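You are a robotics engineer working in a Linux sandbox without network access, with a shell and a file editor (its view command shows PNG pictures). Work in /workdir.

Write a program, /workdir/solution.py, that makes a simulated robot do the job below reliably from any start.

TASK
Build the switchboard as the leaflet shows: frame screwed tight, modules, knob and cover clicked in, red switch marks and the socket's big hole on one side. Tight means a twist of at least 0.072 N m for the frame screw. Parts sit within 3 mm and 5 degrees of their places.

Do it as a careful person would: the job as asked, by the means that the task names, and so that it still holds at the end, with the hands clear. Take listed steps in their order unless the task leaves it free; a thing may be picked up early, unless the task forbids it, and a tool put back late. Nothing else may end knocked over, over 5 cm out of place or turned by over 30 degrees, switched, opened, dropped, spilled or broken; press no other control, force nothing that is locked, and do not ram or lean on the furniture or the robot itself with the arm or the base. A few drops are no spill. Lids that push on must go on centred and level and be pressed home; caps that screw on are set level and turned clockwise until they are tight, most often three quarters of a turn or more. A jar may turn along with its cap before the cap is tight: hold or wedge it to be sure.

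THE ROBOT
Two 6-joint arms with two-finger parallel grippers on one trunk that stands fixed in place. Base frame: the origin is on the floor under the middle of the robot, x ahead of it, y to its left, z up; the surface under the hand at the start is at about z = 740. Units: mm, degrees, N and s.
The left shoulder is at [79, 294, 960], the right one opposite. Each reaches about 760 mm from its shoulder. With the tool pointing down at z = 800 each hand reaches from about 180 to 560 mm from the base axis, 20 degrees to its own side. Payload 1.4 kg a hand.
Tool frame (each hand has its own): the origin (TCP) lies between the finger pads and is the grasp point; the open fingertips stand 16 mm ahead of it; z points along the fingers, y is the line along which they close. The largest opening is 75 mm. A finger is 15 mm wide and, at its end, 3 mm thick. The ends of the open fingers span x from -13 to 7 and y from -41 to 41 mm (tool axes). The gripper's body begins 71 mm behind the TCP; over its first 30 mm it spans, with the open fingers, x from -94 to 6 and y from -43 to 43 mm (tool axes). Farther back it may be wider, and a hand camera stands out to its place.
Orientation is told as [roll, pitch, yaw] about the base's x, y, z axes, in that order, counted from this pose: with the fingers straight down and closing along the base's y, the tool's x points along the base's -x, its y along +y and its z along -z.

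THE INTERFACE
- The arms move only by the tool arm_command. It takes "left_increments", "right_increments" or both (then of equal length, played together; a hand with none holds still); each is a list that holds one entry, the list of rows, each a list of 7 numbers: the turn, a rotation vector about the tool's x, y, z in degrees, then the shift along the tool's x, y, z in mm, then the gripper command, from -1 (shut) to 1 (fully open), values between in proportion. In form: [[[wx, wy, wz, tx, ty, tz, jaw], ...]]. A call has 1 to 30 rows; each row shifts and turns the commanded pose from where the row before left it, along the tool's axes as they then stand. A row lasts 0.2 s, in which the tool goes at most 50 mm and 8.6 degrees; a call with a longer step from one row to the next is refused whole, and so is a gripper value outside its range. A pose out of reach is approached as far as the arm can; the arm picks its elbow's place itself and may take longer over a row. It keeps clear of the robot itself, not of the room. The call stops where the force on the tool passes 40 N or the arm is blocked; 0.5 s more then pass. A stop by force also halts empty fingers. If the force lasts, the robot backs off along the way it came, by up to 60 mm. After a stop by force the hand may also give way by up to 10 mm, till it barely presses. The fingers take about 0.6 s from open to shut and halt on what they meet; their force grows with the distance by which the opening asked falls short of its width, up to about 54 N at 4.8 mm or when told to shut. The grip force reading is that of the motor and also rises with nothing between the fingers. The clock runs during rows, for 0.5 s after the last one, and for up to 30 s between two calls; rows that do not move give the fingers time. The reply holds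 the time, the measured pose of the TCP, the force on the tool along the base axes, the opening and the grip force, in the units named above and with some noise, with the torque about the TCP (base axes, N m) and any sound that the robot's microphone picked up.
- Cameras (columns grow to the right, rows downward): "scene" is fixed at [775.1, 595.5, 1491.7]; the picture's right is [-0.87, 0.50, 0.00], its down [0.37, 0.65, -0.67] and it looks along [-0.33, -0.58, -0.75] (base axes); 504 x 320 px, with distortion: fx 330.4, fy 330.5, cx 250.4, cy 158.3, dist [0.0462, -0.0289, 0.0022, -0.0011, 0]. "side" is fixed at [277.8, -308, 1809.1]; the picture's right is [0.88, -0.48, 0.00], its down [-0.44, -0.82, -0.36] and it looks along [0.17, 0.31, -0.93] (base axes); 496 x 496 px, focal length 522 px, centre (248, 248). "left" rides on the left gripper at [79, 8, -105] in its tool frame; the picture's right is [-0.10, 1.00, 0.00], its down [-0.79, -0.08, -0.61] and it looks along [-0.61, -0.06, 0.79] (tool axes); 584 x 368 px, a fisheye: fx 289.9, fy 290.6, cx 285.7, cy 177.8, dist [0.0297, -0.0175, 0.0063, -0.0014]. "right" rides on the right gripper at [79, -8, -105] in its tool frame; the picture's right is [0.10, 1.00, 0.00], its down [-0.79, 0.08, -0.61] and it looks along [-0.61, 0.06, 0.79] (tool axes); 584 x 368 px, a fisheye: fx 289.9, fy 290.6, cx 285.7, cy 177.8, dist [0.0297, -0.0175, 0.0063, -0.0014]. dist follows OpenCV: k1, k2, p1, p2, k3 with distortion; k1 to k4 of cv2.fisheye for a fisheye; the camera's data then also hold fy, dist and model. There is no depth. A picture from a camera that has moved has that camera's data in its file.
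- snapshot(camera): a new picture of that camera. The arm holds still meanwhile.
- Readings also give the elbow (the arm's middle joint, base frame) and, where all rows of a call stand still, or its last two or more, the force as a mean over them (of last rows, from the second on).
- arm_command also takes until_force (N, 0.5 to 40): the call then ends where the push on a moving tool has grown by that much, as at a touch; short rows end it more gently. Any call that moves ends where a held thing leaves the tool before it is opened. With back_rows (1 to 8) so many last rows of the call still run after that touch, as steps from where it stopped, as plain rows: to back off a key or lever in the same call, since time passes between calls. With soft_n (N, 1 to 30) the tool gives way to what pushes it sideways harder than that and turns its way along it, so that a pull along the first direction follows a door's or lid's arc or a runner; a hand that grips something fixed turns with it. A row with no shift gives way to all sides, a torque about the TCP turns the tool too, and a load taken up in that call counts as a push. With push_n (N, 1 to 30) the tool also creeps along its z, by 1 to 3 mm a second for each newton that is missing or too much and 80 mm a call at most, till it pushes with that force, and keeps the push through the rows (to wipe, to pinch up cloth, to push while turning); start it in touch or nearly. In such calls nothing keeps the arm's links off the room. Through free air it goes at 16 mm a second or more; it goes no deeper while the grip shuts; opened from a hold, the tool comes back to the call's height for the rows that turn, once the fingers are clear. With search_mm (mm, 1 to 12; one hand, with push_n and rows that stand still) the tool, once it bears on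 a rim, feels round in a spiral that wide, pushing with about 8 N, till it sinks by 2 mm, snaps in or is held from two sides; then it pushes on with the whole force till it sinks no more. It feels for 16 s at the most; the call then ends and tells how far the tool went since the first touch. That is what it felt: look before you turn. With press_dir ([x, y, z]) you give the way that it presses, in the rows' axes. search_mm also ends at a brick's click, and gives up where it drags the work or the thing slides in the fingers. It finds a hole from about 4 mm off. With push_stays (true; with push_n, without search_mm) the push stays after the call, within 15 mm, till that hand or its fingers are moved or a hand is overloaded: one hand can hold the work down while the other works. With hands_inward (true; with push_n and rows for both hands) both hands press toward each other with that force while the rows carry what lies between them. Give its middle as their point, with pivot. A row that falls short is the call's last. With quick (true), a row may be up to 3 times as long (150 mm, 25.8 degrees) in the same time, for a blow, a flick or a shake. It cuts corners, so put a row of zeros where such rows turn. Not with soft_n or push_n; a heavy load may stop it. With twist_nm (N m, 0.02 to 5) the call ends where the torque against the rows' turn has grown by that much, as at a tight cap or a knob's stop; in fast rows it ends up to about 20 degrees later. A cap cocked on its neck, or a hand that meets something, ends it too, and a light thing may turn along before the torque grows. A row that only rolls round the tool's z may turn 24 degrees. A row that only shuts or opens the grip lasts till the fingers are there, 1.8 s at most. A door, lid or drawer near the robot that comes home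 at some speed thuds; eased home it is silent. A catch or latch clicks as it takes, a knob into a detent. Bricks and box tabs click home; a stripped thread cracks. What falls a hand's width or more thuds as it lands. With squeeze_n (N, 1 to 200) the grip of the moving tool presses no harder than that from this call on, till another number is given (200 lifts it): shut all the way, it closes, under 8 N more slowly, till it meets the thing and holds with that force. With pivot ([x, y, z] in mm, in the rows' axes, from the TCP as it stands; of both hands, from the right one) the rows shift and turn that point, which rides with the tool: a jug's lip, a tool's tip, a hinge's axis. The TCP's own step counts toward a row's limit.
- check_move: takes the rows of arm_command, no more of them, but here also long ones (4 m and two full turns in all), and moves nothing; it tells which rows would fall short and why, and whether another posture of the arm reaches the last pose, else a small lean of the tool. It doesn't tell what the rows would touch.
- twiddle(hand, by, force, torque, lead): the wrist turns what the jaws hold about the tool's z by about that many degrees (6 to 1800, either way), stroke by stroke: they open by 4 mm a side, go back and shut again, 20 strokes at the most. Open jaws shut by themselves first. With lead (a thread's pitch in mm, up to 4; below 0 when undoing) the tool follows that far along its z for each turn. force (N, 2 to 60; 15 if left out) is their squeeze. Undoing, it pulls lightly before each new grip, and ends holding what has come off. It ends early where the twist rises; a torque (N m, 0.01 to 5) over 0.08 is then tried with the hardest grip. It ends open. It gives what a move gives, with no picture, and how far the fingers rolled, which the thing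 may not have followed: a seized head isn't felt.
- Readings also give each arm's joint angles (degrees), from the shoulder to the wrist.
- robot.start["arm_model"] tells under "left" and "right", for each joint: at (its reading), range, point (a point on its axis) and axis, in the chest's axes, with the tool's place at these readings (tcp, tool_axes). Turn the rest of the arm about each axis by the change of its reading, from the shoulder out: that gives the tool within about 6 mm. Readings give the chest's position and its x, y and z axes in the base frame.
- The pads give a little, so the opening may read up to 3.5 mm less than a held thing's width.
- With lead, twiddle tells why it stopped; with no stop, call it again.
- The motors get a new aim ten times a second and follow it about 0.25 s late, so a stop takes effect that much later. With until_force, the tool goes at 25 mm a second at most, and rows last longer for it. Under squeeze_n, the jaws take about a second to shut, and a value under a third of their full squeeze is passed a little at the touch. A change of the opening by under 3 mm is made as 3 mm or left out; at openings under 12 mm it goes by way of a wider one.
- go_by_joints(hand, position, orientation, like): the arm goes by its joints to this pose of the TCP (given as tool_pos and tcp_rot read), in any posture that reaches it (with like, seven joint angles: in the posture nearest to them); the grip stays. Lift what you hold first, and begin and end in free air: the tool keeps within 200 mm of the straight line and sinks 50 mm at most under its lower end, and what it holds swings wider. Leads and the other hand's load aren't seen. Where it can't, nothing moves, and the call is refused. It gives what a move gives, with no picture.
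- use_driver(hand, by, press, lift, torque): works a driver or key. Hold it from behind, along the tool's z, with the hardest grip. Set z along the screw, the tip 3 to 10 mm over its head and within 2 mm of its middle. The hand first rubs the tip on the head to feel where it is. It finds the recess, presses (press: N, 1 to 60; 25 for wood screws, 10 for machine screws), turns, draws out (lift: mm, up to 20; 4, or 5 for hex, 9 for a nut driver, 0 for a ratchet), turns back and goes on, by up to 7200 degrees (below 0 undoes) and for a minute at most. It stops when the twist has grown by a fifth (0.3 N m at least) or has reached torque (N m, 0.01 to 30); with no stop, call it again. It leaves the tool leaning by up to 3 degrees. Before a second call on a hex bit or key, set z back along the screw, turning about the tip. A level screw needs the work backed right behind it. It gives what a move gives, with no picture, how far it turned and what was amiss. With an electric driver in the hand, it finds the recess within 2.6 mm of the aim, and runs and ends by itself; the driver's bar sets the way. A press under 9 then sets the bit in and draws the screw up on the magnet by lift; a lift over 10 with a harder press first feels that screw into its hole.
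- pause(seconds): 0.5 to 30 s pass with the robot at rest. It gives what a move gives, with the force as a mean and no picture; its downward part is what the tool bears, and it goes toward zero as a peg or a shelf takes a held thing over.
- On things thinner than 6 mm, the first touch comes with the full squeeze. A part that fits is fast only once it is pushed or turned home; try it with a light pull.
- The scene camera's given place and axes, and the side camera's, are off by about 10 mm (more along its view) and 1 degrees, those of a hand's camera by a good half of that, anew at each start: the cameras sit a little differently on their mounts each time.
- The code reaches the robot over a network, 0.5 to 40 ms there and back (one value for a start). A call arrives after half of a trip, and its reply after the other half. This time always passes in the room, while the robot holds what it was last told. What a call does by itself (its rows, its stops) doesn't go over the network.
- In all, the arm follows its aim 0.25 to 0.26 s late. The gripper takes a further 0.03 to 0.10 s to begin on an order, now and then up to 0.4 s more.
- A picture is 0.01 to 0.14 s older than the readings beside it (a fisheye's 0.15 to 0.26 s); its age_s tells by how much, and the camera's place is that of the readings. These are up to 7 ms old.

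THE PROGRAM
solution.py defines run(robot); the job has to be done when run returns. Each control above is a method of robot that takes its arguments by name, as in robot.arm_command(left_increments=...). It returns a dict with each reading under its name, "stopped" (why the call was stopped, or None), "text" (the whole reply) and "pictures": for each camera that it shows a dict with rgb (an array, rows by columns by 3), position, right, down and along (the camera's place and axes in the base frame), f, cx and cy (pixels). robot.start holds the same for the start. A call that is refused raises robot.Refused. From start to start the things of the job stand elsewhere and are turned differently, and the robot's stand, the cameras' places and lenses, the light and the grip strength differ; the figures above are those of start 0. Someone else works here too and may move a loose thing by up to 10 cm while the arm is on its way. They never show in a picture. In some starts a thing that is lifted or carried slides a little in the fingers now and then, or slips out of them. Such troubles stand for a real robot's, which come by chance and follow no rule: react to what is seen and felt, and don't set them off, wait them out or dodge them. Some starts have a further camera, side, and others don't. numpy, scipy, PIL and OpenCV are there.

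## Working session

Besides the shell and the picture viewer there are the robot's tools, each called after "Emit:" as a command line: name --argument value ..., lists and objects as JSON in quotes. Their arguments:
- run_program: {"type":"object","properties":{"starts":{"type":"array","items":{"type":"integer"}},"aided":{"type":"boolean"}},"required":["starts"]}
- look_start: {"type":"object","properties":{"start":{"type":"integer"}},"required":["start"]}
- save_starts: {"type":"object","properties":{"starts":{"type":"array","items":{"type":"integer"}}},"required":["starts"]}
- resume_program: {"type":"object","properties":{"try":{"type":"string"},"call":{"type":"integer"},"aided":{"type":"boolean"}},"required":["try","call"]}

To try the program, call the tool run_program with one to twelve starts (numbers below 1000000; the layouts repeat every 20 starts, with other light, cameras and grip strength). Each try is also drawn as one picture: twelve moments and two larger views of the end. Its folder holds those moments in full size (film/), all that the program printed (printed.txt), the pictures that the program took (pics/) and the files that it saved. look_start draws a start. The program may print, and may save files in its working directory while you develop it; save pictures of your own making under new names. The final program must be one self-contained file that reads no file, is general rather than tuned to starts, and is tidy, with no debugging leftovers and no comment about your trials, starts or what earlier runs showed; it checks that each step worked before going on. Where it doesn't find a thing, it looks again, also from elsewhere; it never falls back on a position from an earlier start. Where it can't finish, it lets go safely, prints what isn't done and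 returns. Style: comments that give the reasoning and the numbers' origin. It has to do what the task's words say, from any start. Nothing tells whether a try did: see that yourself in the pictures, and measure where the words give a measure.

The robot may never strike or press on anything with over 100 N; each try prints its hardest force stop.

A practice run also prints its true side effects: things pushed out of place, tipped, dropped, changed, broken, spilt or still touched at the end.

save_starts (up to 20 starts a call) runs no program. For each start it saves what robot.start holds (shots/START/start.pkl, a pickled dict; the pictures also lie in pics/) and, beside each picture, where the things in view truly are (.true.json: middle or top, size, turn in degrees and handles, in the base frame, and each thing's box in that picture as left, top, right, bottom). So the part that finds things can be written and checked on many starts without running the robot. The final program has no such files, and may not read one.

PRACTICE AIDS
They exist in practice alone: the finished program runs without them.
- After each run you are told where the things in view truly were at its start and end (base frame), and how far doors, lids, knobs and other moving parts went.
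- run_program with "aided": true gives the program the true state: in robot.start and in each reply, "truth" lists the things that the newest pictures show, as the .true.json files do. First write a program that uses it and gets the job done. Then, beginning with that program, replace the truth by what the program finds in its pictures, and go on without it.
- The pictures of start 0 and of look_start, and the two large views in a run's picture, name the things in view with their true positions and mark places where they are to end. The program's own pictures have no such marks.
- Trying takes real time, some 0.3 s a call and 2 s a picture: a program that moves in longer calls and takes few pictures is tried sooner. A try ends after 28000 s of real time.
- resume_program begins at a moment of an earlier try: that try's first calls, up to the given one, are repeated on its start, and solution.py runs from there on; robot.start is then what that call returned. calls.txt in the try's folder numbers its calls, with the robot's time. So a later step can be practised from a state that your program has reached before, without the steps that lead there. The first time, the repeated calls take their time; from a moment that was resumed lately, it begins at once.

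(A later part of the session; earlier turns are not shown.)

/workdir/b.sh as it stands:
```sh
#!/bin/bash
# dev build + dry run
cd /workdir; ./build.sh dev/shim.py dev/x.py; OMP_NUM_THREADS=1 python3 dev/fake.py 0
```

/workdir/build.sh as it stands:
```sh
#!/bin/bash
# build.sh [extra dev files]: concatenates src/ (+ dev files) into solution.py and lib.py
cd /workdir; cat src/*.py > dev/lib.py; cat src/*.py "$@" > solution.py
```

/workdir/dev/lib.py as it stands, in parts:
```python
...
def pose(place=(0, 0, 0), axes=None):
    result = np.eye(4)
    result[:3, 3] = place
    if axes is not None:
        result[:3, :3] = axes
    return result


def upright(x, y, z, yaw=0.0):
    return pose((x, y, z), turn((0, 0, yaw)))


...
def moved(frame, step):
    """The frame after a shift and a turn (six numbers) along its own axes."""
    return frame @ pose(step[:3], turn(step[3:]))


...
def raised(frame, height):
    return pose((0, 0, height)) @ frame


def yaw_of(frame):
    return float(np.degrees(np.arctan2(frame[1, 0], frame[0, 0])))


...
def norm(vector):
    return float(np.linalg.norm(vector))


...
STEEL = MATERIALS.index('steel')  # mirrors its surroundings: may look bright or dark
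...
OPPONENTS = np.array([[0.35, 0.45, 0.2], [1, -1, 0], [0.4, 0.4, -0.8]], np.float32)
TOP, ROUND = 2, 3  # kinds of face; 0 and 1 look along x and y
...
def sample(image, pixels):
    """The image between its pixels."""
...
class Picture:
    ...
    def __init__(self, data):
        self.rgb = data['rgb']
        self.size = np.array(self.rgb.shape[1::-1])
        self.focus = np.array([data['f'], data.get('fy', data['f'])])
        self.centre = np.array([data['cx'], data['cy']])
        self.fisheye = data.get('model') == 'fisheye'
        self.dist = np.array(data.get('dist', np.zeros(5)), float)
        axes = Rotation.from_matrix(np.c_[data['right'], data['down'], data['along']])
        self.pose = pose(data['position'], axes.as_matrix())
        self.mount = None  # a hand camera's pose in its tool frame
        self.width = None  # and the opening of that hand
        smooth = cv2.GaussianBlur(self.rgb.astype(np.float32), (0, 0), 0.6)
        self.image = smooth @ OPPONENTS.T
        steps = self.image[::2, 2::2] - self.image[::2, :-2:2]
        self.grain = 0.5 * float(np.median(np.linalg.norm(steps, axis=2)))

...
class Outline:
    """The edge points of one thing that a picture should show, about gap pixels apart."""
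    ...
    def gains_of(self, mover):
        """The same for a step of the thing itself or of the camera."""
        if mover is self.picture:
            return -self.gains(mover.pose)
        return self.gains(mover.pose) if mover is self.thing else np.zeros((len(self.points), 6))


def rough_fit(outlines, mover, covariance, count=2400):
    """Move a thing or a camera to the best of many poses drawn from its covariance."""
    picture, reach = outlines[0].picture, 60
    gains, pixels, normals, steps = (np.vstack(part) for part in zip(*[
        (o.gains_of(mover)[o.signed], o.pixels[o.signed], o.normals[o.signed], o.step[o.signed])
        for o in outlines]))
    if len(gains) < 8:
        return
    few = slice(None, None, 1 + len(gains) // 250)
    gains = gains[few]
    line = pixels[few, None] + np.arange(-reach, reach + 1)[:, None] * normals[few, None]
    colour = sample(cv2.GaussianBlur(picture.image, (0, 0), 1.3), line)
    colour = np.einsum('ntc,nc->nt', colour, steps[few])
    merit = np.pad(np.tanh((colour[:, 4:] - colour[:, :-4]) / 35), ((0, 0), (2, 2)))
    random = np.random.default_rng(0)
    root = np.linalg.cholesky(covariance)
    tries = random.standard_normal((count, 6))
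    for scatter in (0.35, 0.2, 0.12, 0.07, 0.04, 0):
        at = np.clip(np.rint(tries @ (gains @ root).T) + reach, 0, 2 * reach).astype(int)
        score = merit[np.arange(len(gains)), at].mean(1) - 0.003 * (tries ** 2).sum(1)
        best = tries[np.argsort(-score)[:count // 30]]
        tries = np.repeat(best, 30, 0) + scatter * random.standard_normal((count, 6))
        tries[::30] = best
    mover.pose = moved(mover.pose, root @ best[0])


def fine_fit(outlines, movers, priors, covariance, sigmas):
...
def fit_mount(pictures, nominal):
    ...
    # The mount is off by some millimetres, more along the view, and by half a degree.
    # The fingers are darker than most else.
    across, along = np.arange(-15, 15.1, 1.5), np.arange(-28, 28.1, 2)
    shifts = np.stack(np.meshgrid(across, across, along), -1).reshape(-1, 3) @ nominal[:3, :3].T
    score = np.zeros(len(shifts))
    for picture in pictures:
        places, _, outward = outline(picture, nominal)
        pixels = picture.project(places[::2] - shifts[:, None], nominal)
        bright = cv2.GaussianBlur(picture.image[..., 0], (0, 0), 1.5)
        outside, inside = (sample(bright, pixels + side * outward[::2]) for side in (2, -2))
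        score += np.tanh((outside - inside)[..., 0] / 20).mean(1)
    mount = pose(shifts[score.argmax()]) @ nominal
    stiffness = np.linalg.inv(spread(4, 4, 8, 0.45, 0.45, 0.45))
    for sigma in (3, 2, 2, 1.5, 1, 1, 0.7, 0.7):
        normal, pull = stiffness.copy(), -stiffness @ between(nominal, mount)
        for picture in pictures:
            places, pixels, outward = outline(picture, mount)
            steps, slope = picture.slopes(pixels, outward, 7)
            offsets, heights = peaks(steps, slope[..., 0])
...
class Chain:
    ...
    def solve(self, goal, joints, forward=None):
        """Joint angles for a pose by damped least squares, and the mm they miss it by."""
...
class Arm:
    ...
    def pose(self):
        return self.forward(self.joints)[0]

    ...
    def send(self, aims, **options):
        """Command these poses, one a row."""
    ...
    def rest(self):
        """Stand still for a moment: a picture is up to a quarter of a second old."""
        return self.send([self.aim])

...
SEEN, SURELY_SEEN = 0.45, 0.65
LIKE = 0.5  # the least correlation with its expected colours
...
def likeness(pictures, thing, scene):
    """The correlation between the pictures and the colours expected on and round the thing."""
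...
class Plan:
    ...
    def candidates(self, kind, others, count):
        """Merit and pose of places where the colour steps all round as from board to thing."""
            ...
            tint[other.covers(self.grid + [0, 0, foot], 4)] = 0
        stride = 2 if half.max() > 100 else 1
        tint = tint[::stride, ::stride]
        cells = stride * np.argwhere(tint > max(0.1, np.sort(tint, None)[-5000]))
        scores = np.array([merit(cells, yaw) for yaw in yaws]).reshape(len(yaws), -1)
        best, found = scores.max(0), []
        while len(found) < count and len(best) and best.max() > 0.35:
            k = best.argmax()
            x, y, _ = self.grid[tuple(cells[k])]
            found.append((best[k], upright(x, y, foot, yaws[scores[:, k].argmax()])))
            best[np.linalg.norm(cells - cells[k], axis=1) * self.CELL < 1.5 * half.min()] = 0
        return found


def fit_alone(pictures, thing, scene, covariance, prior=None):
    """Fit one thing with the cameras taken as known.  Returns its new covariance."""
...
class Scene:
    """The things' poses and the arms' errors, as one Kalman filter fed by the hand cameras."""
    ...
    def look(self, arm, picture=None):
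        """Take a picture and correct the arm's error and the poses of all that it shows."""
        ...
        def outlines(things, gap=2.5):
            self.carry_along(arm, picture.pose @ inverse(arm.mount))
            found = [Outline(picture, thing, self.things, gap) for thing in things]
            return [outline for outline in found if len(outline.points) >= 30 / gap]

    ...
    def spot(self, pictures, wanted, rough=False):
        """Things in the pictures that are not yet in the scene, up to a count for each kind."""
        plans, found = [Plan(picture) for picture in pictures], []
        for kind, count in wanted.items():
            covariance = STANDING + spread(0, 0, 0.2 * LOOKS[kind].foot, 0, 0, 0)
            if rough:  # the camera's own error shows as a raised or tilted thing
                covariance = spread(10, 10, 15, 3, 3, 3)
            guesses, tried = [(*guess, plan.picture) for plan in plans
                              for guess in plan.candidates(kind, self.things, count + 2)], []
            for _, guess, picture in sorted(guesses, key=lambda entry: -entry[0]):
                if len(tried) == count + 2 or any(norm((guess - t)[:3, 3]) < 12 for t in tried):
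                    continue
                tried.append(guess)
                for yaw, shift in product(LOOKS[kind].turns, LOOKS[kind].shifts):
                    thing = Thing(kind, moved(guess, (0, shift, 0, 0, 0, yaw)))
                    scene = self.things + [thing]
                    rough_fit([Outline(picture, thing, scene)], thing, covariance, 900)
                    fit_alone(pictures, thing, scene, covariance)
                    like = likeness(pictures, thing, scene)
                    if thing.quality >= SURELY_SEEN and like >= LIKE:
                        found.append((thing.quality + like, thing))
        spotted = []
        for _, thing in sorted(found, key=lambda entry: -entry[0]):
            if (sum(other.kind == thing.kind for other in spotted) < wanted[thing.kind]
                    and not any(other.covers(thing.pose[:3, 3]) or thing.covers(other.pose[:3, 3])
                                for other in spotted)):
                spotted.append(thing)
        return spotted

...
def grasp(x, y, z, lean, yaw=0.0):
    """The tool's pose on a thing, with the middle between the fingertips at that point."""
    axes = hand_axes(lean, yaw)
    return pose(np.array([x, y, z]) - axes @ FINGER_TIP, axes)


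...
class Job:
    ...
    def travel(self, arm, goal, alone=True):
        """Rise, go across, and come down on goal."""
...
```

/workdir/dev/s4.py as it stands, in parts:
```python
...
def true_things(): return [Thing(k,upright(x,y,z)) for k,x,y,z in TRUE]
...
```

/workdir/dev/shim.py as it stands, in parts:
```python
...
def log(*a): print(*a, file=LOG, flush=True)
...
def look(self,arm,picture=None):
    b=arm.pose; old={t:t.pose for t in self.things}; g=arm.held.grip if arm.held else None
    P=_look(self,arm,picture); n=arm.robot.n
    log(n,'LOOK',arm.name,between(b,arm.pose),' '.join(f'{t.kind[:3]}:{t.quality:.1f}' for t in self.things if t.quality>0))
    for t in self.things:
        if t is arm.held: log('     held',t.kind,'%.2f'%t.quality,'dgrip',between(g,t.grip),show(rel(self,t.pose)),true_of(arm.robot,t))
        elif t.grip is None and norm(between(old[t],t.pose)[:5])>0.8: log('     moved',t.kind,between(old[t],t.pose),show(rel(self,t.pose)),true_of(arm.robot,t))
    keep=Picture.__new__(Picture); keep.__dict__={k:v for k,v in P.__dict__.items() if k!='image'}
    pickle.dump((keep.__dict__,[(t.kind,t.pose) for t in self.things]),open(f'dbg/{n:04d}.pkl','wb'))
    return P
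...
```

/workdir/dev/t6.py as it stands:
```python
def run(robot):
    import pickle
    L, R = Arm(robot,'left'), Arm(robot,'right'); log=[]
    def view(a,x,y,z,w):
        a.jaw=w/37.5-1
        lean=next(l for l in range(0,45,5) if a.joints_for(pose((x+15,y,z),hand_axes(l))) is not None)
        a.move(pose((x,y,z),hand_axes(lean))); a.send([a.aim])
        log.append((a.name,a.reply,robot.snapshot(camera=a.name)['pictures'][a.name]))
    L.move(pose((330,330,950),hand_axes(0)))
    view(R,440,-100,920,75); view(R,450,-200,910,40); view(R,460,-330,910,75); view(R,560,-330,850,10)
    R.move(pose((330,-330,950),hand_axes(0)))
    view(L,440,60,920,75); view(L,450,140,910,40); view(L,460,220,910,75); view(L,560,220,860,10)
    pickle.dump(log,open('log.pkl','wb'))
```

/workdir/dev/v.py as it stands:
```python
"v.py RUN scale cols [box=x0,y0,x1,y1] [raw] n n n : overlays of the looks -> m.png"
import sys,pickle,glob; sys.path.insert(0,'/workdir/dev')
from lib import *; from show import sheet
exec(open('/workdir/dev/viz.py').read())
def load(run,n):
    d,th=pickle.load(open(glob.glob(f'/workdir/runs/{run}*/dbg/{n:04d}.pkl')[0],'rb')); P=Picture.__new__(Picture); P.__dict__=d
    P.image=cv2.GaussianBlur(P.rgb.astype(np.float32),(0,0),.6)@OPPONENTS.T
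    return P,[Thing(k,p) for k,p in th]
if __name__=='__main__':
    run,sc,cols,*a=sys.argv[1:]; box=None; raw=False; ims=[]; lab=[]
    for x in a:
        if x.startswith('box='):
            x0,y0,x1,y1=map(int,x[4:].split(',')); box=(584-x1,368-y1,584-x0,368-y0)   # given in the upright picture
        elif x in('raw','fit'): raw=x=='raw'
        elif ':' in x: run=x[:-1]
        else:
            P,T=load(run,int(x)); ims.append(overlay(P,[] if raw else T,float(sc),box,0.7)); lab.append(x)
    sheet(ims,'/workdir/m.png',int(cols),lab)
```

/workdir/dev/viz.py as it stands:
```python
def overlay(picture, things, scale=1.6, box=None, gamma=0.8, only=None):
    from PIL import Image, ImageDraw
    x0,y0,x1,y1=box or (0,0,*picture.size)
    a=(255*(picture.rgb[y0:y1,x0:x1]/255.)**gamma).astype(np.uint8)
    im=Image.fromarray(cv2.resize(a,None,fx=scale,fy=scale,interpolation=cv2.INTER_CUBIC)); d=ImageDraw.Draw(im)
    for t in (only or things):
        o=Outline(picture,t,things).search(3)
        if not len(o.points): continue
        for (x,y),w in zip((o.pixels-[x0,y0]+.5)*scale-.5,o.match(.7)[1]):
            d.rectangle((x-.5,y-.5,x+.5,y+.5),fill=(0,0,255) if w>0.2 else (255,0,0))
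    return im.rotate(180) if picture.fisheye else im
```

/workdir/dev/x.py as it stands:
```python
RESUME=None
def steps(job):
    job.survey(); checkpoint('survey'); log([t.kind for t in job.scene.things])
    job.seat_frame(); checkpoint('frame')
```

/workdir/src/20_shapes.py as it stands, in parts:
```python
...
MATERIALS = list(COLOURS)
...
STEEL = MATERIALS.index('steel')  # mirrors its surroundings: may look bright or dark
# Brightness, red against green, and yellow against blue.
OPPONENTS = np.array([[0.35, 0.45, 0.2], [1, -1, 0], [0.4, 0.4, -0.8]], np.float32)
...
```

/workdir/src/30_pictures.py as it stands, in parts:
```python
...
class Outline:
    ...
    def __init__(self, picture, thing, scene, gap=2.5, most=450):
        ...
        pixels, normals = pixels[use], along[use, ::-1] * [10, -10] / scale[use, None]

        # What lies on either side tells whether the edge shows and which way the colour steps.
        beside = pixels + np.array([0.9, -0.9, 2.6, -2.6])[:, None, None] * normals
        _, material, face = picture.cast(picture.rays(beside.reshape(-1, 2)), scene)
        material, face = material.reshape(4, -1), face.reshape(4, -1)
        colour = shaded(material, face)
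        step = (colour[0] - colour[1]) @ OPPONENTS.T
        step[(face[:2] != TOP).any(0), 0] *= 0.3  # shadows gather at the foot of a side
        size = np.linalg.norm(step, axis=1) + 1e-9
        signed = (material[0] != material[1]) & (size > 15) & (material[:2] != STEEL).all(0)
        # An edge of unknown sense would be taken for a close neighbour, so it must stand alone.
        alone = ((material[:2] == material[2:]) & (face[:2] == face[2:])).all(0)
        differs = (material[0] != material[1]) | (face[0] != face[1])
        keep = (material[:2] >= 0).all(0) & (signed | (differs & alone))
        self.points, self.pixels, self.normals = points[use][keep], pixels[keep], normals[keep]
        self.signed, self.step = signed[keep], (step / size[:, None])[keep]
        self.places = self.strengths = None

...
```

```bash
cd /workdir; python3 - <<'E'
p='src/30_pictures.py'; s=open(p).read()
a=s.index("    picture, reach = outlines[0].picture, 60"); b=s.index("    merit = np.pad(")
s=s[:a]+'''    reach, total = 60, sum(outline.signed.sum() for outline in outlines)
    if total < 8:
        return
    gains, colour = [], []
    for outline in outlines:
        few = np.flatnonzero(outline.signed)[::1 + total // 300]
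        line = (outline.pixels[few, None]
                + np.arange(-reach, reach + 1)[:, None] * outline.normals[few, None])
        gains.append(outline.gains_of(mover)[few])
        colour.append(np.einsum('ntc,nc->nt', sample(outline.picture.soft, line), outline.step[few]))
    gains, colour = np.vstack(gains), np.vstack(colour)
'''+s[b:]
s=s.replace("""        steps = self.image[::2, 2::2]""","""        self.soft = cv2.GaussianBlur(self.image, (0, 0), 1.3)
        steps = self.image[::2, 2::2]""")
s=s.replace("""        bright = cv2.GaussianBlur(picture.image[..., 0], (0, 0), 1.5)
        outside, inside = (sample(bright, pixels + side * outward[::2]) for side in (2, -2))
""","""        outside, inside = (sample(picture.soft[..., :1], pixels + side * outward[::2])
                           for side in (2, -2))
""")
open(p,'w').write(s)
p='src/50_scene.py'; s=open(p).read()
s=s.replace("""            x, y, _ = self.grid[tuple(cells[k])]
            found.append((best[k], upright(x, y, foot, yaws[scores[:, k].argmax()])))
            best[np.linalg.norm(cells - cells[k], axis=1) * self.CELL < 1.5 * half.min()] = 0
""","""            near = np.linalg.norm(cells - cells[k], axis=1) * self.CELL < 1.5 * half.min()
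            x, y, _ = self.grid[tuple(cells[near & (best > best[k] - 0.04)].T)].mean(0)
            found.append((best[k], upright(x, y, foot, yaws[scores[:, k].argmax()])))
            best[near] = 0
""")
s=s.replace("""            guesses, tried = [(*guess, plan.picture) for plan in plans
                              for guess in plan.candidates(kind, self.things, count + 2)], []
            for _, guess, picture in sorted(guesses, key=lambda entry: -entry[0]):
""","""            guesses = [guess for plan in plans
                       for guess in plan.candidates(kind, self.things, count + 2)]
            tried = []
            for _, guess in sorted(guesses, key=lambda entry: -entry[0]):
""")
s=s.replace("""                    rough_fit([Outline(picture, thing, scene)], thing, covariance, 900)
                    fit_alone(pictures, thing, scene, covariance)
                    like = likeness(pictures, thing, scene)
                    if thing.quality >= SURELY_SEEN and like >= LIKE:
                        found.append((thing.quality + like, thing))
""","""                    outlines = [Outline(picture, thing, scene, 4) for picture in pictures]
                    if rough_fit(outlines, thing, covariance, 1500) > 0.1:
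                        fit_alone(pictures, thing, scene, covariance)
                    if thing.quality >= SURELY_SEEN:
                        like = likeness(pictures, thing, scene)
                        found += [(thing.quality + like, thing)] * (like >= LIKE)
""")
open(p,'w').write(s)
p='src/30_pictures.py'; s=open(p).read()
s=s.replace("""    if total < 8:
        return
""","""    if total < 8:
        return 0.0
""").replace("""    mover.pose = moved(mover.pose, root @ best[0])
""","""    mover.pose = moved(mover.pose, root @ best[0])
    return score.max()
""").replace('''from its covariance."""
    reach''','''from its covariance.
    Returns how well the colours step across the edges then, from -1 to 1."""
    reach''')
open(p,'w').write(s)
p='dev/v.py'; s=open(p).read()
s=s.replace("@OPPONENTS.T\n","@OPPONENTS.T; P.soft=cv2.GaussianBlur(P.image,(0,0),1.3)\n")
open(p,'w').write(s)
p='dev/shim.py'; s=open(p).read()
s=s.replace("if k!='image'","if k not in('image','soft')")
open(p,'w').write(s)
E
./build.sh dev/t6.py; cd dev; export OMP_NUM_THREADS=1; python3 s4.py >/dev/null; cat > z7.py <<'E'
from v import *
from s4 import true_things
import lib,time
np.set_printoptions(precision=1,suppress=True,linewidth=200)
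sets=[([load('011',n)[0] for n in (4,7,10,13,17,20,23,26)],[t for t in load('011',26)[1] if t.kind!='cover'])]
L=pickle.load(open('loc.pkl','rb'))
sets+=[(L[s],[t for t in true_things() if t.kind not in('frame','cover')]) for s in L]
rf=lib.rough_fit; fa=lib.fit_alone
def r2(*a):
    global last; last=rf(*a); return last
def f2(p,t,*a):
    r=fa(p,t,*a); print('%.2f>%.2f'%(last,t.quality),end=' '); return r
lib.rough_fit=r2; lib.fit_alone=f2
for Ps,T in sets[int(sys.argv[1])::2]:
    sc=Scene([]); sc.things=T; t0=time.time()
    print([(t.kind,t.pose[:3,3],round(yaw_of(t.pose))) for t in sc.spot(Ps,{'frame':1,'cover':1})],round(time.time()-t0))
E
(python3 z7.py 0 >/tmp/a.txt 2>&1 & python3 z7.py 1 >/tmp/b.txt 2>&1; wait); cat /tmp/a.txt /tmp/b.txt
```

```text
0.40>0.52 0.30>0.46 0.35>0.58 0.37>0.49 0.30>0.33 0.33>0.40 0.40>0.58 0.40>0.58 0.32>0.39 0.35>0.48 0.35>0.48 0.33>0.41 0.30>0.39 0.27>0.39 0.29>0.44 0.27>0.37 0.25>0.40 0.31>0.46 0.67>0.81 0.63>0.80 0.47>0.57 0.71>0.81 0.57>0.64 0.53>0.66 0.11>0.18 [('cover', array([684.3, -61.5, 757.1]), 4)] 35
0.43>0.80 0.31>0.41 0.34>0.41 0.39>0.76 0.30>0.47 0.35>0.41 0.22>0.32 0.23>0.36 0.19>0.28 0.25>0.40 0.27>0.39 0.21>0.33 0.29>0.52 0.26>0.47 0.32>0.56 0.27>0.32 0.22>0.35 0.29>0.23 0.64>0.77 0.48>0.63 0.46>0.64 0.58>0.77 0.43>0.56 0.56>0.78 0.11>0.14 [('frame', array([575.1, -75.2, 757.8]), 0), ('cover', array([679.9, -75.2, 757.9]), 0)] 35
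0.44>0.83 0.32>0.44 0.32>0.64 0.39>0.77 0.31>0.64 0.36>0.65 0.43>0.83 0.34>0.54 0.32>0.64 0.37>0.47 0.32>0.64 0.33>0.65 0.29>0.57 0.29>0.52 0.35>0.64 0.27>0.52 0.23>0.47 0.30>0.50 0.65>0.71 0.49>0.58 0.47>0.60 0.59>0.72 0.46>0.51 0.55>0.72 0.41>0.46 0.56>0.72 0.36>0.44 [('frame', array([575.1, -75.2, 757.7]), 0), ('cover', array([679.5, -75.2, 758. ]), 0)] 31
0.41>0.84 0.30>0.44 0.31>0.65 0.36>0.79 0.30>0.46 0.31>0.66 0.39>0.58 0.27>0.43 0.29>0.47 0.35>0.51 0.30>0.48 0.32>0.44 0.23>0.38 0.23>0.37 0.21>0.34 0.27>0.42 0.26>0.44 0.23>0.40 0.60>0.76 0.44>0.61 0.45>0.62 0.36>0.49 0.35>0.45 0.41>0.53 0.40>0.53 0.35>0.49 0.47>0.61 [('frame', array([575.1, -75.1, 757.7]), 0), ('cover', array([679.7, -75.1, 758. ]), 0)] 32
0.44>0.84 0.33>0.47 0.30>0.39 0.40>0.48 0.34>0.67 0.34>0.42 0.42>0.84 0.33>0.58 0.33>0.41 0.41>0.79 0.30>0.46 0.35>0.41 0.20>0.33 0.22>0.40 0.20>0.27 0.25>0.38 0.29>0.41 0.23>0.34 0.70>0.81 0.51>0.60 0.57>0.69 0.71>0.81 0.57>0.71 0.50>0.64 [('frame', array([575.2, -75.1, 757.7]), 0), ('cover', array([679.7, -75.2, 758. ]), 0)] 35
0.33>0.52 0.41>0.56 0.31>0.44 0.36>0.45 0.37>0.49 0.33>0.44 0.44>0.84 0.34>0.45 0.35>0.40 0.40>0.78 0.33>0.60 0.38>0.66 0.23>0.26 0.23>0.29 0.19>0.26 0.28>0.35 0.25>0.35 0.21>0.26 0.64>0.78 0.52>0.60 0.43>0.56 0.44>0.58 0.64>0.78 0.40>0.46 0.42>0.53 0.43>0.48 0.58>0.77 [('frame', array([575.1, -75.1, 757.7]), 0), ('cover', array([680. , -75.2, 757.9]), 0)] 34
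0.42>0.86 0.32>0.67 0.30>0.66 0.39>0.80 0.32>0.65 0.34>0.44 0.23>0.28 0.22>0.37 0.18>0.28 0.23>0.41 0.26>0.42 0.19>0.34 0.31>0.68 0.33>0.66 0.42>0.86 0.31>0.66 0.28>0.60 0.39>0.80 0.60>0.74 0.45>0.58 0.44>0.56 0.45>0.59 0.42>0.51 0.60>0.75 0.43>0.55 0.59>0.74 0.36>0.46 [('frame', array([575.1, -75.1, 757.7]), 0), ('cover', array([679.8, -75. , 758.1]), 0)] 29
```

```bash
cd /workdir; python3 - <<'E'
p='src/30_pictures.py'; s=open(p).read()
s=s.replace("""        step[(face[:2] != TOP).any(0), 0] *= 0.3  # shadows gather at the foot of a side
""","""        foot = (material[0] != material[1]) & (face[:2] != TOP).any(0)
        step[foot, 0] *= 0.3  # shadows gather at the foot of a side
""").replace("signed = (material[0] != material[1]) & (size > 15) & (material[:2] != STEEL).all(0)","signed = (size > 15) & (material[:2] != STEEL).all(0)")
open(p,'w').write(s)
E
./build.sh dev/t6.py; cd dev; export OMP_NUM_THREADS=1; python3 s4.py; python3 z5.py; (python3 z7.py 0 >/tmp/a.txt 2>&1 & python3 z7.py 1 >/tmp/b.txt 2>&1; wait); cat /tmp/a.txt /tmp/b.txt | head -4
```

```text
0 [np.float64(0.94)]
2 [np.float64(0.9)]
5 [np.float64(0.93)]
10 [np.float64(0.93)]
13 [np.float64(0.92)]
17 [np.float64(0.93)]
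case [ 0.79  0.08  0.03 -0.36  0.01 -0.3   0.02] [0.02 0.08 0.03 0.04]
rails [ 0.94  0.14 -0.02  0.03 -0.05 -0.05  0.01] [0.01 0.08 0.08 0.07]
frame [ 0.83  0.01 -0.14 -0.05 -0.06  0.01 -0.01] [0.02 0.04 0.05 0.03]
cover [ 0.71 -0.35 -0.13 -0.02 -0.04 -0.21  0.01] [0.02 0.14 0.04 0.06]
fuse [ 0.85  0.01 -0.02  0.12  0.15  0.04  0.11] [0.05 0.04 0.08 0.06]
bell [ 0.93  0.07  0.19  0.15  0.3  -0.24 -0.07] [0.02 0.13 0.17 0.07]
indicator [ 0.9   0.25  0.9  -0.34  1.18 -0.49 -0.08] [0.03 0.22 0.27 0.08]
switch [ 0.94  0.06 -0.17  0.13 -0.16 -0.18  0.04] [0.02 0.05 0.04 0.04]
dimmer [ 0.88 -0.08 -0.08  0.16 -0.39  0.13 -0.1 ] [0.05 0.04 0.06 0.09]
socket [ 0.95 -0.02 -0.1   0.23 -0.26  0.06 -0.11] [0.03 0.06 0.2  0.19]
knob [ 0.95  0.04  0.   -0.04 -0.02 -0.14 -0.  ] [0.02 0.09 0.03 0.06]
block [ 0.89 -0.12 -0.21  0.26 -0.21 -0.3   0.  ] [0.02 0.16 0.04 0.17]
0.39>0.83 0.30>0.64 0.35>0.83 0.39>0.76 0.30>0.62 0.34>0.64 0.38>0.84 0.40>0.83 0.33>0.63 0.37>0.77 0.37>0.76 0.32>0.64 0.31>0.63 0.28>0.55 0.31>0.64 0.27>0.57 0.23>0.51 0.29>0.62 0.70>0.74 0.65>0.74 0.50>0.53 0.74>0.74 0.60>0.60 0.57>0.59 0.13>0.17 0.10>0.16 0.37>0.45 [('frame', array([580.3, -69.1, 757.4]), 4), ('cover', array([684.4, -61.5, 757. ]), 4)] 35
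0.45>0.81 0.34>0.63 0.32>0.62 0.39>0.74 0.30>0.62 0.33>0.64 0.24>0.48 0.24>0.53 0.19>0.41 0.27>0.56 0.26>0.59 0.22>0.49 0.27>0.50 0.26>0.45 0.28>0.55 0.24>0.43 0.25>0.40 0.29>0.50 0.67>0.73 0.50>0.60 0.48>0.61 0.62>0.73 0.47>0.54 0.59>0.72 [('frame', array([575. , -75.2, 758. ]), 0), ('cover', array([679.6, -75.1, 758. ]), 0)] 31
0.40>0.83 0.33>0.66 0.31>0.64 0.41>0.76 0.34>0.64 0.35>0.66 0.42>0.83 0.32>0.66 0.32>0.64 0.39>0.76 0.34>0.64 0.34>0.66 0.30>0.56 0.27>0.51 0.37>0.63 0.26>0.50 0.23>0.44 0.31>0.57 0.69>0.68 0.52>0.54 0.51>0.55 0.62>0.68 0.49>0.46 0.62>0.67 0.44>0.44 0.59>0.68 0.41>0.38 [('frame', array([575.1, -75.2, 757.9]), 0), ('cover', array([679.2, -75.1, 758. ]), 0)] 31
0.41>0.84 0.32>0.66 0.31>0.64 0.38>0.77 0.32>0.64 0.32>0.67 0.37>0.84 0.30>0.67 0.30>0.65 0.37>0.77 0.28>0.64 0.33>0.67 0.22>0.55 0.23>0.55 0.17>0.51 0.25>0.61 0.27>0.65 0.20>0.59 0.65>0.72 0.48>0.59 0.48>0.62 0.47>0.52 0.41>0.49 0.49>0.60 0.42>0.49 0.38>0.45 0.45>0.52 [('frame', array([575. , -75.1, 758. ]), 0), ('cover', array([679.5, -75.1, 758.1]), 0)] 33
```

```bash
cd /workdir; python3 - <<'E'
p='src/30_pictures.py'; s=open(p).read()
s=s.replace("""        # An edge of unknown sense would be taken for a close neighbour, so it must stand alone.""","""        # A faint edge, or one of unknown sense, would be taken for a close neighbour.""")
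s=s.replace("(signed | (differs & alone))","np.where(alone, differs, signed & (material[0] != material[1]))")
open(p,'w').write(s)
E
./build.sh dev/t6.py; cd dev; export OMP_NUM_THREADS=1; python3 s4.py >/dev/null; python3 z5.py case cover | awk '!/match/ || /match 0\.[0-6]/'; (python3 z7.py 0 >/tmp/a.txt 2>&1 & python3 z7.py 1 >/tmp/b.txt 2>&1; wait); cat /tmp/a.txt /tmp/b.txt | sed 's/.*\[(.frame/F/' 
```

```text
case [ 0.96  0.16 -0.02 -0.22 -0.02 -0.42  0.01] [0.   0.09 0.02 0.05]
rails [ 0.93  0.06  0.02  0.13 -0.04 -0.03  0.01] [0.01 0.11 0.08 0.08]
frame [ 0.83  0.15 -0.13 -0.28 -0.07 -0.08 -0.01] [0.02 0.04 0.05 0.03]
cover [ 0.76 -0.24 -0.17 -0.02 -0.05  0.01 -0.02] [0.03 0.14 0.06 0.04]
fuse [ 0.87 -0.01 -0.07  0.15  0.22  0.01  0.13] [0.04 0.06 0.07 0.05]
bell [ 0.93  0.06  0.15  0.12  0.22 -0.07 -0.02] [0.02 0.14 0.15 0.08]
indicator [ 0.91  0.26  0.89 -0.54  0.93 -0.18  0.01] [0.04 0.18 0.23 0.17]
switch [ 0.95  0.05 -0.22  0.22 -0.22 -0.37  0.04] [0.01 0.04 0.03 0.04]
dimmer [ 0.88 -0.13 -0.01  0.2  -0.36  0.18 -0.12] [0.04 0.03 0.07 0.09]
socket [ 0.95  0.05 -0.17 -0.02 -0.07  0.11 -0.07] [0.03 0.09 0.16 0.16]
knob [ 0.95  0.03  0.01 -0.06 -0.05 -0.12 -0.  ] [0.02 0.08 0.04 0.07]
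block [ 0.89 -0.14 -0.17  0.26 -0.18 -0.29  0.04] [0.02 0.15 0.04 0.16]
(22.0, 141.0, '*') 80 match 0.66 off px -0.06 mm -0.09 signed 0.6
('*', -137.7, 0.0) 177 match 0.23 off px -0.40 mm -1.26 signed 1.0
('*', 137.7, 0.0) 122 match 0.16 off px -0.61 mm -2.12 signed 1.0
(-37.0, '*', 10.5) 347 match 0.12 off px -0.16 mm -0.39 signed 1.0
(-40.0, '*', 0.0) 2352 match 0.58 off px -0.23 mm -0.45 signed 1.0
F', array([580.6, -69.2, 757.1]), 4), ('cover', array([684.2, -61.5, 757.2]), 4)] 43
F', array([575.1, -75.2, 757.8]), 0), ('cover', array([679.8, -75.2, 757.9]), 0)] 38
F', array([575.1, -75.2, 757.7]), 0), ('cover', array([679.5, -75.2, 758. ]), 0)] 31
F', array([575.1, -75.1, 757.7]), 0), ('cover', array([679.8, -75.1, 758. ]), 0)] 31
F', array([575.2, -75.1, 757.7]), 0), ('cover', array([679.6, -75.2, 758. ]), 0)] 35
F', array([575.1, -75.1, 757.7]), 0), ('cover', array([679.9, -75.2, 758. ]), 0)] 35
F', array([575.2, -75.1, 757.7]), 0), ('cover', array([679.8, -75. , 758.1]), 0)] 34
```

```bash
cd /workdir; python3 - <<'E'
p='src/30_pictures.py'; s=open(p).read()
s=s.replace("""        # A faint edge, or one of unknown sense, would be taken for a close neighbour.""","""        # A bevelled edge, or one of unknown sense, would be taken for a close neighbour.""")
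s=s.replace("np.where(alone, differs, signed & (material[0] != material[1]))","np.where(alone, differs, signed & (material[:2] != BEVELLED).any(0))")
open(p,'w').write(s)
p='src/20_shapes.py'; s=open(p).read()
s=s.replace("# Brightness, red against","BEVELLED = MATERIALS.index('teal')  # case and cover have no sharp edges\n# Brightness, red against")
open(p,'w').write(s)
E
./b.sh
```

```text
ck survey 26; ck frame 71; real 1 s
fake ok
```

Emit:
run_program --starts '[0]' --aided true

```text
start 0: the program ran to its end; ended at 105 s after 71 calls; force stops 0; side effects: none; picture: runs/012_start0/film.png
truly, at the start (base frame, mm): module frame middle [575.0, -75.0, 763.0], turned -90.0 degrees; fuse module middle [460.0, 145.0, 765.0], turned -90.0 degrees; indicator module middle [460.0, 265.0, 765.0], turned -90.0 degrees; switch module middle [550.0, 145.0, 765.0], turned -90.0 degrees; switch module middle [550.0, 205.0, 765.0], turned -90.0 degrees; switch module middle [550.0, 265.0, 765.0], turned -90.0 degrees; switch module middle [640.0, 205.0, 765.0], turned -90.0 degrees; bell module middle [460.0, 205.0, 765.0], turned -90.0 degrees; dimmer module middle [460.0, -310.0, 768.0], turned -90.0 degrees; socket module middle [460.0, -395.0, 763.0], turned -90.0 degrees; dimmer knob middle [545.0, -310.0, 756.0], turned -90.0 degrees; cover plate middle [680.0, -75.0, 763.0], turned -90.0 degrees; switchboard case middle [470.0, -75.0, 768.0], turned -90.0 degrees; yellow t-shirt middle [549.0, 492.0, 772.0], its own corners (two of the hem, then the upper outer ends) [[545.0, 571.0, 741.0], [553.0, 499.0, 741.0], [451.0, 443.0, 741.0], [626.0, 547.0, 741.0]], the middle of its top edge [526.0, 408.0, 745.0], 20% lying open; switchboard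 board middle [570.0, -75.0, 749.0], turned -90.0 degrees
truly, at the end (base frame, mm): module frame middle [471.0, -75.0, 787.0], turned -90.0 degrees; frame screw middle [625.0, -305.0, 759.0], turned -90.0 degrees; frame screw middle [625.0, -345.0, 759.0], turned -90.0 degrees; fuse module middle [460.0, 145.0, 765.0], turned -90.0 degrees; indicator module middle [460.0, 265.0, 765.0], turned -90.0 degrees; switch module middle [550.0, 145.0, 765.0], turned -90.0 degrees; switch module middle [550.0, 205.0, 765.0], turned -90.0 degrees; switch module middle [550.0, 265.0, 765.0], turned -90.0 degrees; switch module middle [640.0, 205.0, 765.0], turned -90.0 degrees; bell module middle [460.0, 205.0, 765.0], turned -90.0 degrees; dimmer module middle [460.0, -310.0, 768.0], turned -90.0 degrees; socket module middle [460.0, -395.0, 763.0], turned -90.0 degrees; dimmer knob middle [545.0, -310.0, 756.0], turned -90.0 degrees; cover plate middle [680.0, -75.0, 763.0], turned -90.0 degrees; switchboard case middle [470.0, -75.0, 768.0], turned -90.0 degrees; switchboard board middle [570.0, -75.0, 749.0], turned -90.0 degrees
ck survey 26; ck frame 71; real 134 s
```

```bash
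cd /workdir; sed -n '/CHECKPOINT survey/,$p' runs/012_start0/log.txt | cut -c1-200
```

```text
CHECKPOINT survey 26
['case', 'rails', 'knob', 'switch', 'switch', 'socket', 'indicator', 'switch', 'bell', 'fuse', 'block', 'dimmer', 'switch', 'frame', 'cover']
27 l 9 tip [323.1 341.  914.7] lag [-4.2  0.8 -2. ] F [4.  0.4 1.9] w 10.2 g 0.0  
28 r 13 tip [571.3 -77.  821.6] lag [ 1.1  1.6 -1.6] F [-5.2 -2.8 -1.5] w 42.2 g 0.0  
29 r 1 tip [573.7 -75.2 817.4] lag [-1.3 -0.2 -6.3] F [0.2 0.  0.7] w 42.2 g 0.1  
30 r 4 tip [571.1 -75.9 799.4] lag [-0.7  0.1 -3.7] F [-1.  -1.   1.5] w 42.2 g 0.1 miss [-1.1 -0.5 -3.5][-0.4  0.4 -0.1] 
31 r 1 tip [571.1 -75.9 799.5] lag [-0.7  0.1 -3.8] F [-0.4 -0.2  0.1] w 42.2 g 0.0  
32 LOOK right [ 0.5 -1.7 -0.9 -0.1  0.   0. ] cas:0.6 swi:1.0 swi:1.0 blo:1.0 fra:0.6 cov:0.8
     moved frame [-0.2  0.6  0.7  0.   0.  -0.1] [575.3 -74.7 758.1][-0.   0.2  0. ] true [575.0, -75.0, 763.0] yaw -90.0 tilt 0 z [758.0, 768.0]
33 r 5 tip [572.2 -75.4 779.1] lag [-1.   0.6 -4.9] F [-3.5 -0.7  2.1] w 42.2 g 0.0 miss [-0.  -0.7  0.4][-0.1  0.1  0.1] 
34 r 1 tip [572.3 -75.4 779.3] lag [-1.1  0.6 -5.1] F [-1.  -0.6  1.1] w 42.2 g 0.1  
35 LOOK right [-0.  -0.6 -0.2  0.   0.   0. ] cas:0.5 swi:1.0 swi:1.0 blo:1.0 fra:0.7 cov:0.8
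36 r 2 tip [573.  -74.6 771.3] lag [-2.   0.3 -5.9] F [-1.4 -2.1  1.8] w 42.2 g 0.1 miss [0.7 0.3 0.6][ 0.1 -0.2 -0.2] 
37 r 2 tip [571.3 -74.6 763.9] lag [-1.  -0.1 -5. ] F [ 7.9  3.  -0.5] w 42.2 g 0.0 miss [-1.   0.1 -0.8][ 0.  -0.2  0.2] 
38 r 1 tip [570.9 -75.9 759.6] lag [ 0.4 -0.3 -3.2] F [-4.1 -1.9 -0.4] w 42.2 g 0.1 miss [-1.1 -1.2 -2. ][-0.2  0.4 -0. ] 
39 r 1 tip [570.9 -75.5 759.3] lag [-0.4  0.1 -4.9] F [-1.1 -0.9  0.7] w 42.2 g 0.1 miss [-1.2 -0.8 -0.4][-0.1  0.3  0.1] 
40 r 1 tip [571.5 -74.3 757.6] lag [ 0.3 -0.5 -3.9] F [ 5.9  3.1 -0.1] w 42.2 g 0.1 miss [-0.8  0.5 -1. ][-0.1  0.1  0.1] 
41 r 3 tip [572.1 -74.5 756.6] lag [-0.3 -0.3 -2.9] F [2.3 0.2 0.9] w 26.2 g 32.0  {'squeeze_n': 40}
42 r 4 tip [568.4 -76.9 772.1] lag [3.7 2.5 9.3] F [-1.6 -0.4 -1.8] w 26.2 g 31.6  
43 r 1 tip [568.5 -76.9 772.3] lag [3.6 2.5 9.1] F [ 0.4  0.2 -1.7] w 26.2 g 32.4  
44 LOOK right [ 0.5  0.2  0.3 -0.  -0.  -0. ] cas:0.5 swi:1.0 swi:1.0 blo:0.9 fra:0.9 cov:0.9
     held frame 0.93 dgrip [-0.3  0.5 -0.  -0.   0.1  0. ] [571.1 -76.6 773.2][-0.5  1.4  0. ] true [571.0, -77.0, 778.0] yaw -90.0 tilt 1 z [771.0, 785.0]
45 r 2 tip [565.5 -78.4 812.3] lag [2.7 1.6 8.3] F [-1.7 -0.4 -2.3] w 26.2 g 32.2  
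46 r 4 tip [466.7 -77.1 813.2] lag [0.4 1.9 4.2] F [ 7.1  4.3 -1.3] w 26.2 g 32.7  
47 r 1 tip [464.6 -75.1 809.4] lag [2.9 1.9 4.3] F [-5.  -3.5 -0.5] w 26.2 g 32.2 miss [-2.6 -0.1 -0.1][-0.3  0.1  0.3] 
48 r 1 tip [464.6 -75.3 809.6] lag [2.9 2.1 4.1] F [ 1.2  0.2 -1.4] w 26.2 g 31.7  
49 LOOK right [-0.9 -0.7 -1.1 -0.1 -0.   0.1] cas:0.8 rai:1.0 swi:0.8 swi:0.9 bel:1.0 fus:0.8 blo:0.9 dim:0.9 swi:1.0 fra:0.9 cov:0.9
     held frame 0.89 dgrip [ 0.   0.   0.  -0.  -0.1 -0. ] [467.6 -75.8 812.5][-0.2  0.1  0.3] true [468.0, -76.0, 817.0] yaw -90.0 tilt 0 z [812.0, 823.0]
50 r 4 tip [467.9 -76.1 796.1] lag [ 0.8  0.6 -0.8] F [-7.6 -4.7  0.3] w 26.2 g 32.2 miss [ 0.8 -0.9 -1.5][ 0.1 -0.1 -0.4] 
51 r 1 tip [466.6 -75.8 795.7] lag [ 2.1  0.3 -0.5] F [-2.3 -0.6 -0.5] w 26.2 g 32.1  
52 LOOK right [ 0.2  0.  -0.5 -0.1 -0.  -0.1] cas:0.5 rai:1.0 swi:0.9 swi:1.0 swi:1.0 fus:0.9 swi:0.9 fra:0.9 cov:1.0
     held frame 0.86 dgrip [-0.  0.  0.  0. -0.  0.] [469.  -75.6 797.5][ 0.   0.1 -0.3] true [469.0, -75.0, 802.0] yaw -90.0 tilt 0 z [797.0, 807.0]
53 r 1 tip [466.8 -75.8 794. ] lag [ 2.9  1.1 -0.5] F [-1.8 -0.8  0.5] w 26.2 g 32.6 miss [-0.4 -0.7 -0.5][-0.1  0.   0.1] 
54 r 1 tip [467.1 -75.1 791.8] lag [3.  1.  0.2] F [-1.9 -1.7  0.9] w 26.2 g 32.1 miss [-0.1  0.  -0.7][-0.1  0.   0.1] 
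55 r 2 tip [466.2 -74.7 789.3] lag [ 1.4 -1.  -1.4] F [ 4.6  2.  -1.8] w 26.2 g 31.7 miss [-1.   0.4 -1.2][-0.1  0.1  0.2] 
56 r 1 tip [466.9 -76.6 788.8] lag [ 1.7  0.3 -0.7] F [-2.  -0.6  0.4] w 26.2 g 32.0 miss [-0.2 -1.4 -0.7][-0.2  0.2 -0.1] 
57 r 1 tip [466.  -75.3 788. ] lag [ 2.3  1.3 -0.4] F [-0.8 -1.8 -0.6] w 26.2 g 31.7 miss [-1.1 -0.2 -0.4][-0.2  0.3  0.1] 
58 r 1 tip [468.  -75.1 787.4] lag [ 1.8  0.8 -0.2] F [-2.5 -0.9 -0.8] w 26.2 g 31.5 miss [ 0.8  0.1 -0.1][ 0.2 -0.1  0. ] 
59 r 2 tip [464.9 -75.9 784.5] lag [ 0.2 -0.7 -1.4] F [-5.7 -3.8  0.2] w 26.2 g 31.8 miss [-2.2 -0.8 -2. ][-0.3  0.3 -0. ] 
60 r 1 tip [465.8 -75.6 784.2] lag [2.2 0.9 0.2] F [-1.5 -1.5  0. ] w 26.2 g 31.4 miss [-1.3 -0.5 -1.2][-0.1  0.3 -0.1] 
61 r 1 tip [467.7 -75.6 784.6] lag [ 1.7  1.3 -0. ] F [-5.6 -3.8  0.6] w 26.2 g 31.6 miss [ 0.6 -0.4  0.2][-0.2  0.3 -0.1] 
62 r 1 tip [467.4 -74.4 784.2] lag [1.7 1.2 0.5] F [2.  1.4 0.2] w 26.2 g 32.3 miss [0.1 0.7 0.7][ 0.2 -0.  -0.1] 
63 r 2 tip [466.5 -74.8 781.5] lag [ 1.1  0.1 -2.7] F [0.  0.9 0.8] w 26.2 g 31.8 miss [-0.7  0.2 -1. ][ 0.1 -0.   0.3] 
64 r 1 tip [466.9 -76.6 781.1] lag [ 0.1  0.4 -1.7] F [ 3.3  2.1 -1.4] w 26.2 g 31.8 miss [-0.2 -1.4 -0.4][-0.1  0.1 -0.1] 
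65 r 1 tip [467.4 -75.5 781.5] lag [ 0.6  1.2 -2.6] F [3.9 3.5 0.1] w 26.2 g 31.5 miss [ 0.3 -0.3  1. ][-0.1  0.2  0. ] 
66 r 1 tip [467.  -74.3 780.9] lag [ 0.7  0.4 -4. ] F [2.2 1.1 3.2] w 26.2 g 32.2 miss [-0.3  0.8  1.4][-0.1 -0.1  0.2] 
67 LOOK right [-0.3 -0.2  0.1  0.1  0.   0. ] cas:0.7 rai:0.9 swi:1.0 swi:0.9 swi:0.9 fus:0.9 blo:1.0 swi:0.9 fra:0.8 cov:0.9
     held frame 0.78 dgrip [0. 0. 0. 0. 0. 0.] [470.2 -74.4 782.4][-0.1 -0.   0.1] true [471.0, -75.0, 787.0] yaw -90.0 tilt 0 z [782.0, 792.0]
68 r 3 tip [466.9 -74.9 778.6] lag [ 1.1  0.7 -1.7] F [-1.7 -0.8 -0.2] w 38.2 g 0.1  
69 r 5 tip [464.9 -75.8 808.6] lag [2.  0.9 4.8] F [-3.3 -2.4 -0.8] w 38.2 g 0.0  
70 r 1 tip [465.3 -76.1 808.9] lag [1.6 1.1 4.5] F [ 0.1 -0.5 -1.1] w 38.2 g 0.0  
71 LOOK right [ 0.2  0.2 -0.2  0.  -0.1  0. ] cas:0.9 rai:1.0 kno:1.0 swi:1.0 swi:0.9 swi:0.9 bel:1.0 fus:0.9 blo:1.0 dim:1.0 swi:0.9 fra:0.8 cov:1.0
CHECKPOINT frame 71
```

```bash
cd /workdir; cat > dev/x.py <<'E'
RESUME='012_start0/frame.ck'
def steps(job):
    a=job.left; G=grasp(470,20,830,15); job.travel(a,G); a.rest(); job.scene.look(a)
    def row(tag,f,n):
        out=[]
        for k in range(n):
            f(k); out.append(np.r_[a.reading[:3,3]-a.aim[:3,3], a.joints-a.chain.solve(a.aim,a.joints)[0]])
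        v=np.array(out)
        with np.printoptions(precision=2):
            log('RES',tag,'x',v[:,0]); log('RES    y',v[:,1]); log('RES    z',v[:,2]); log('RES    sd',v.std(0),'mean',v.mean(0)[3:])
    row('rest',lambda k:a.rest(),10)
    A=a.aim
    def down(n):
        def f(k):
            a.send(a.line(a.aim,raised(A,12),12)); a.send([raised(A,12-12*(i+1)/n) for i in range(n)])
        return f
    row('down2',down(2),8); row('down6',down(6),8); row('down20',down(20),8)
    a.send(a.line(a.aim,raised(A,16),12)); a.send(a.line(a.aim,raised(A,10),12))
    row('creep',lambda k:a.send([raised(A,10-k)]),12)
    row('rest',lambda k:a.rest(),8)
E
./b.sh
```

```text
Traceback (most recent call last):
  File "/workdir/dev/fake.py", line 37, in <module>
    j=G['restore'](None,'/workdir/runs/'+G['RESUME'])
  File "/workdir/solution.py", line 1328, in restore
    job,spy.n=U(open(path,'rb')).load(); return job
        ^^^^^
AttributeError: 'NoneType' object has no attribute 'n' and no __dict__ for setting new attributes
```

Emit:
resume_program --try "012_start0" --call 71 --aided true

```text
start 0: the program ran to its end; ended at 212 s after 85 calls; force stops 0; side effects: none; picture: runs/013_start0/film.png
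truly, at the start (base frame, mm): module frame middle [575.0, -75.0, 763.0], turned -90.0 degrees; fuse module middle [460.0, 145.0, 765.0], turned -90.0 degrees; indicator module middle [460.0, 265.0, 765.0], turned -90.0 degrees; switch module middle [550.0, 145.0, 765.0], turned -90.0 degrees; switch module middle [550.0, 205.0, 765.0], turned -90.0 degrees; switch module middle [550.0, 265.0, 765.0], turned -90.0 degrees; switch module middle [640.0, 205.0, 765.0], turned -90.0 degrees; bell module middle [460.0, 205.0, 765.0], turned -90.0 degrees; dimmer module middle [460.0, -310.0, 768.0], turned -90.0 degrees; socket module middle [460.0, -395.0, 763.0], turned -90.0 degrees; dimmer knob middle [545.0, -310.0, 756.0], turned -90.0 degrees; cover plate middle [680.0, -75.0, 763.0], turned -90.0 degrees; switchboard case middle [470.0, -75.0, 768.0], turned -90.0 degrees; yellow t-shirt middle [549.0, 492.0, 772.0], its own corners (two of the hem, then the upper outer ends) [[545.0, 571.0, 741.0], [553.0, 499.0, 741.0], [451.0, 443.0, 741.0], [626.0, 547.0, 741.0]], the middle of its top edge [526.0, 408.0, 745.0], 20% lying open; switchboard board middle [570.0, -75.0, 749.0], turned -90.0 degrees
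truly, at the end (base frame, mm): module frame middle [471.0, -75.0, 787.0], turned -90.0 degrees; frame screw middle [625.0, -305.0, 759.0], turned -90.0 degrees; frame screw middle [625.0, -345.0, 759.0], turned -90.0 degrees; fuse module middle [460.0, 145.0, 765.0], turned -90.0 degrees; indicator module middle [460.0, 265.0, 765.0], turned -90.0 degrees; switch module middle [550.0, 145.0, 765.0], turned -90.0 degrees; switch module middle [550.0, 205.0, 765.0], turned -90.0 degrees; switch module middle [550.0, 265.0, 765.0], turned -90.0 degrees; switch module middle [640.0, 205.0, 765.0], turned -90.0 degrees; bell module middle [460.0, 205.0, 765.0], turned -90.0 degrees; dimmer module middle [460.0, -310.0, 768.0], turned -90.0 degrees; socket module middle [460.0, -395.0, 763.0], turned -90.0 degrees; dimmer knob middle [545.0, -310.0, 756.0], turned -90.0 degrees; cover plate middle [680.0, -75.0, 763.0], turned -90.0 degrees; switchboard case middle [470.0, -75.0, 768.0], turned -90.0 degrees; switchboard board middle [570.0, -75.0, 749.0], turned -90.0 degrees
real 75 s
```

```bash
cd /workdir; grep RES runs/013*/log.txt | cut -c1-200
```

```text
RES rest x [0.74 0.74 0.74 0.84 0.84 0.84 0.84 0.84 0.84 0.84]
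RES    y [0.54 0.44 0.44 0.44 0.44 0.34 0.34 0.34 0.34 0.24]
RES    z [2.69 2.69 2.69 2.79 2.79 2.79 2.79 2.79 2.79 2.79]
RES    sd [0.05 0.08 0.05 0.01 0.04 0.07 0.07 0.03 0.01] mean [-0.16 -0.27 -0.11  0.13 -0.21 -0.05]
RES down2 x [1.34 0.54 1.14 1.54 1.04 0.74 1.24 1.54]
RES    y [-0.46 -0.46 -0.56 -0.26 -0.46 -0.56  0.24 -1.46]
RES    z [4.49 3.39 4.39 4.59 3.19 3.39 2.99 4.49]
RES    sd [0.34 0.44 0.64 0.04 0.05 0.16 0.11 0.04 0.04] mean [-0.1  -0.03 -0.8   0.63 -0.21  0.09]
RES down6 x [ 1.04 -0.26  0.64  0.24  0.04 -0.96 -0.66 -1.06]
RES    y [-0.46  0.44 -0.76 -0.26 -0.16  1.04  0.64  1.34]
RES    z [ 2.99  0.49  2.09  1.09  0.49 -0.61 -0.11 -1.81]
RES    sd [0.71 0.7  1.41 0.02 0.08 0.37 0.18 0.03 0.02] mean [-0.09  0.02 -0.18  0.25 -0.2   0.09]
RES down20 x [ 0.04 -0.46  0.24  0.24  1.04  0.94  1.34  2.14]
RES    y [ 1.24  0.34 -0.36 -0.56 -1.26 -1.36 -2.36 -2.56]
RES    z [ 0.09 -0.91  0.29 -0.51 -0.41 -0.71 -1.31 -1.21]
RES    sd [0.78 1.21 0.54 0.07 0.25 0.36 0.11 0.03 0.06] mean [-0.04  0.13 -0.07 -0.21 -0.19  0.15]
RES creep x [1.34 1.34 1.84 1.64 1.64 1.04 1.34 1.74 1.54 1.84 1.84 1.74]
RES    y [-2.36 -2.36 -2.76 -2.66 -2.66 -2.36 -2.56 -3.06 -2.86 -2.96 -2.76 -3.16]
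RES    z [-4.81 -3.91 -2.91 -3.01 -2.11 -3.01 -2.71 -2.71 -2.61 -2.71 -2.81 -3.01]
RES    sd [0.25 0.26 0.67 0.02 0.09 0.21 0.16 0.02 0.04] mean [ 0.08  0.78 -0.69 -0.2  -0.14  0.26]
RES rest x [1.74 1.74 1.74 1.74 1.74 1.64 1.64 1.64]
RES    y [-2.96 -2.96 -2.96 -2.96 -2.96 -2.96 -2.96 -2.96]
RES    z [-3.21 -3.21 -3.21 -3.31 -3.31 -3.31 -3.41 -3.41]
RES    sd [0.05 0.   0.08 0.02 0.02 0.03 0.04 0.04 0.03] mean [ 0.09  0.92 -0.89 -0.1  -0.18  0.22]
```

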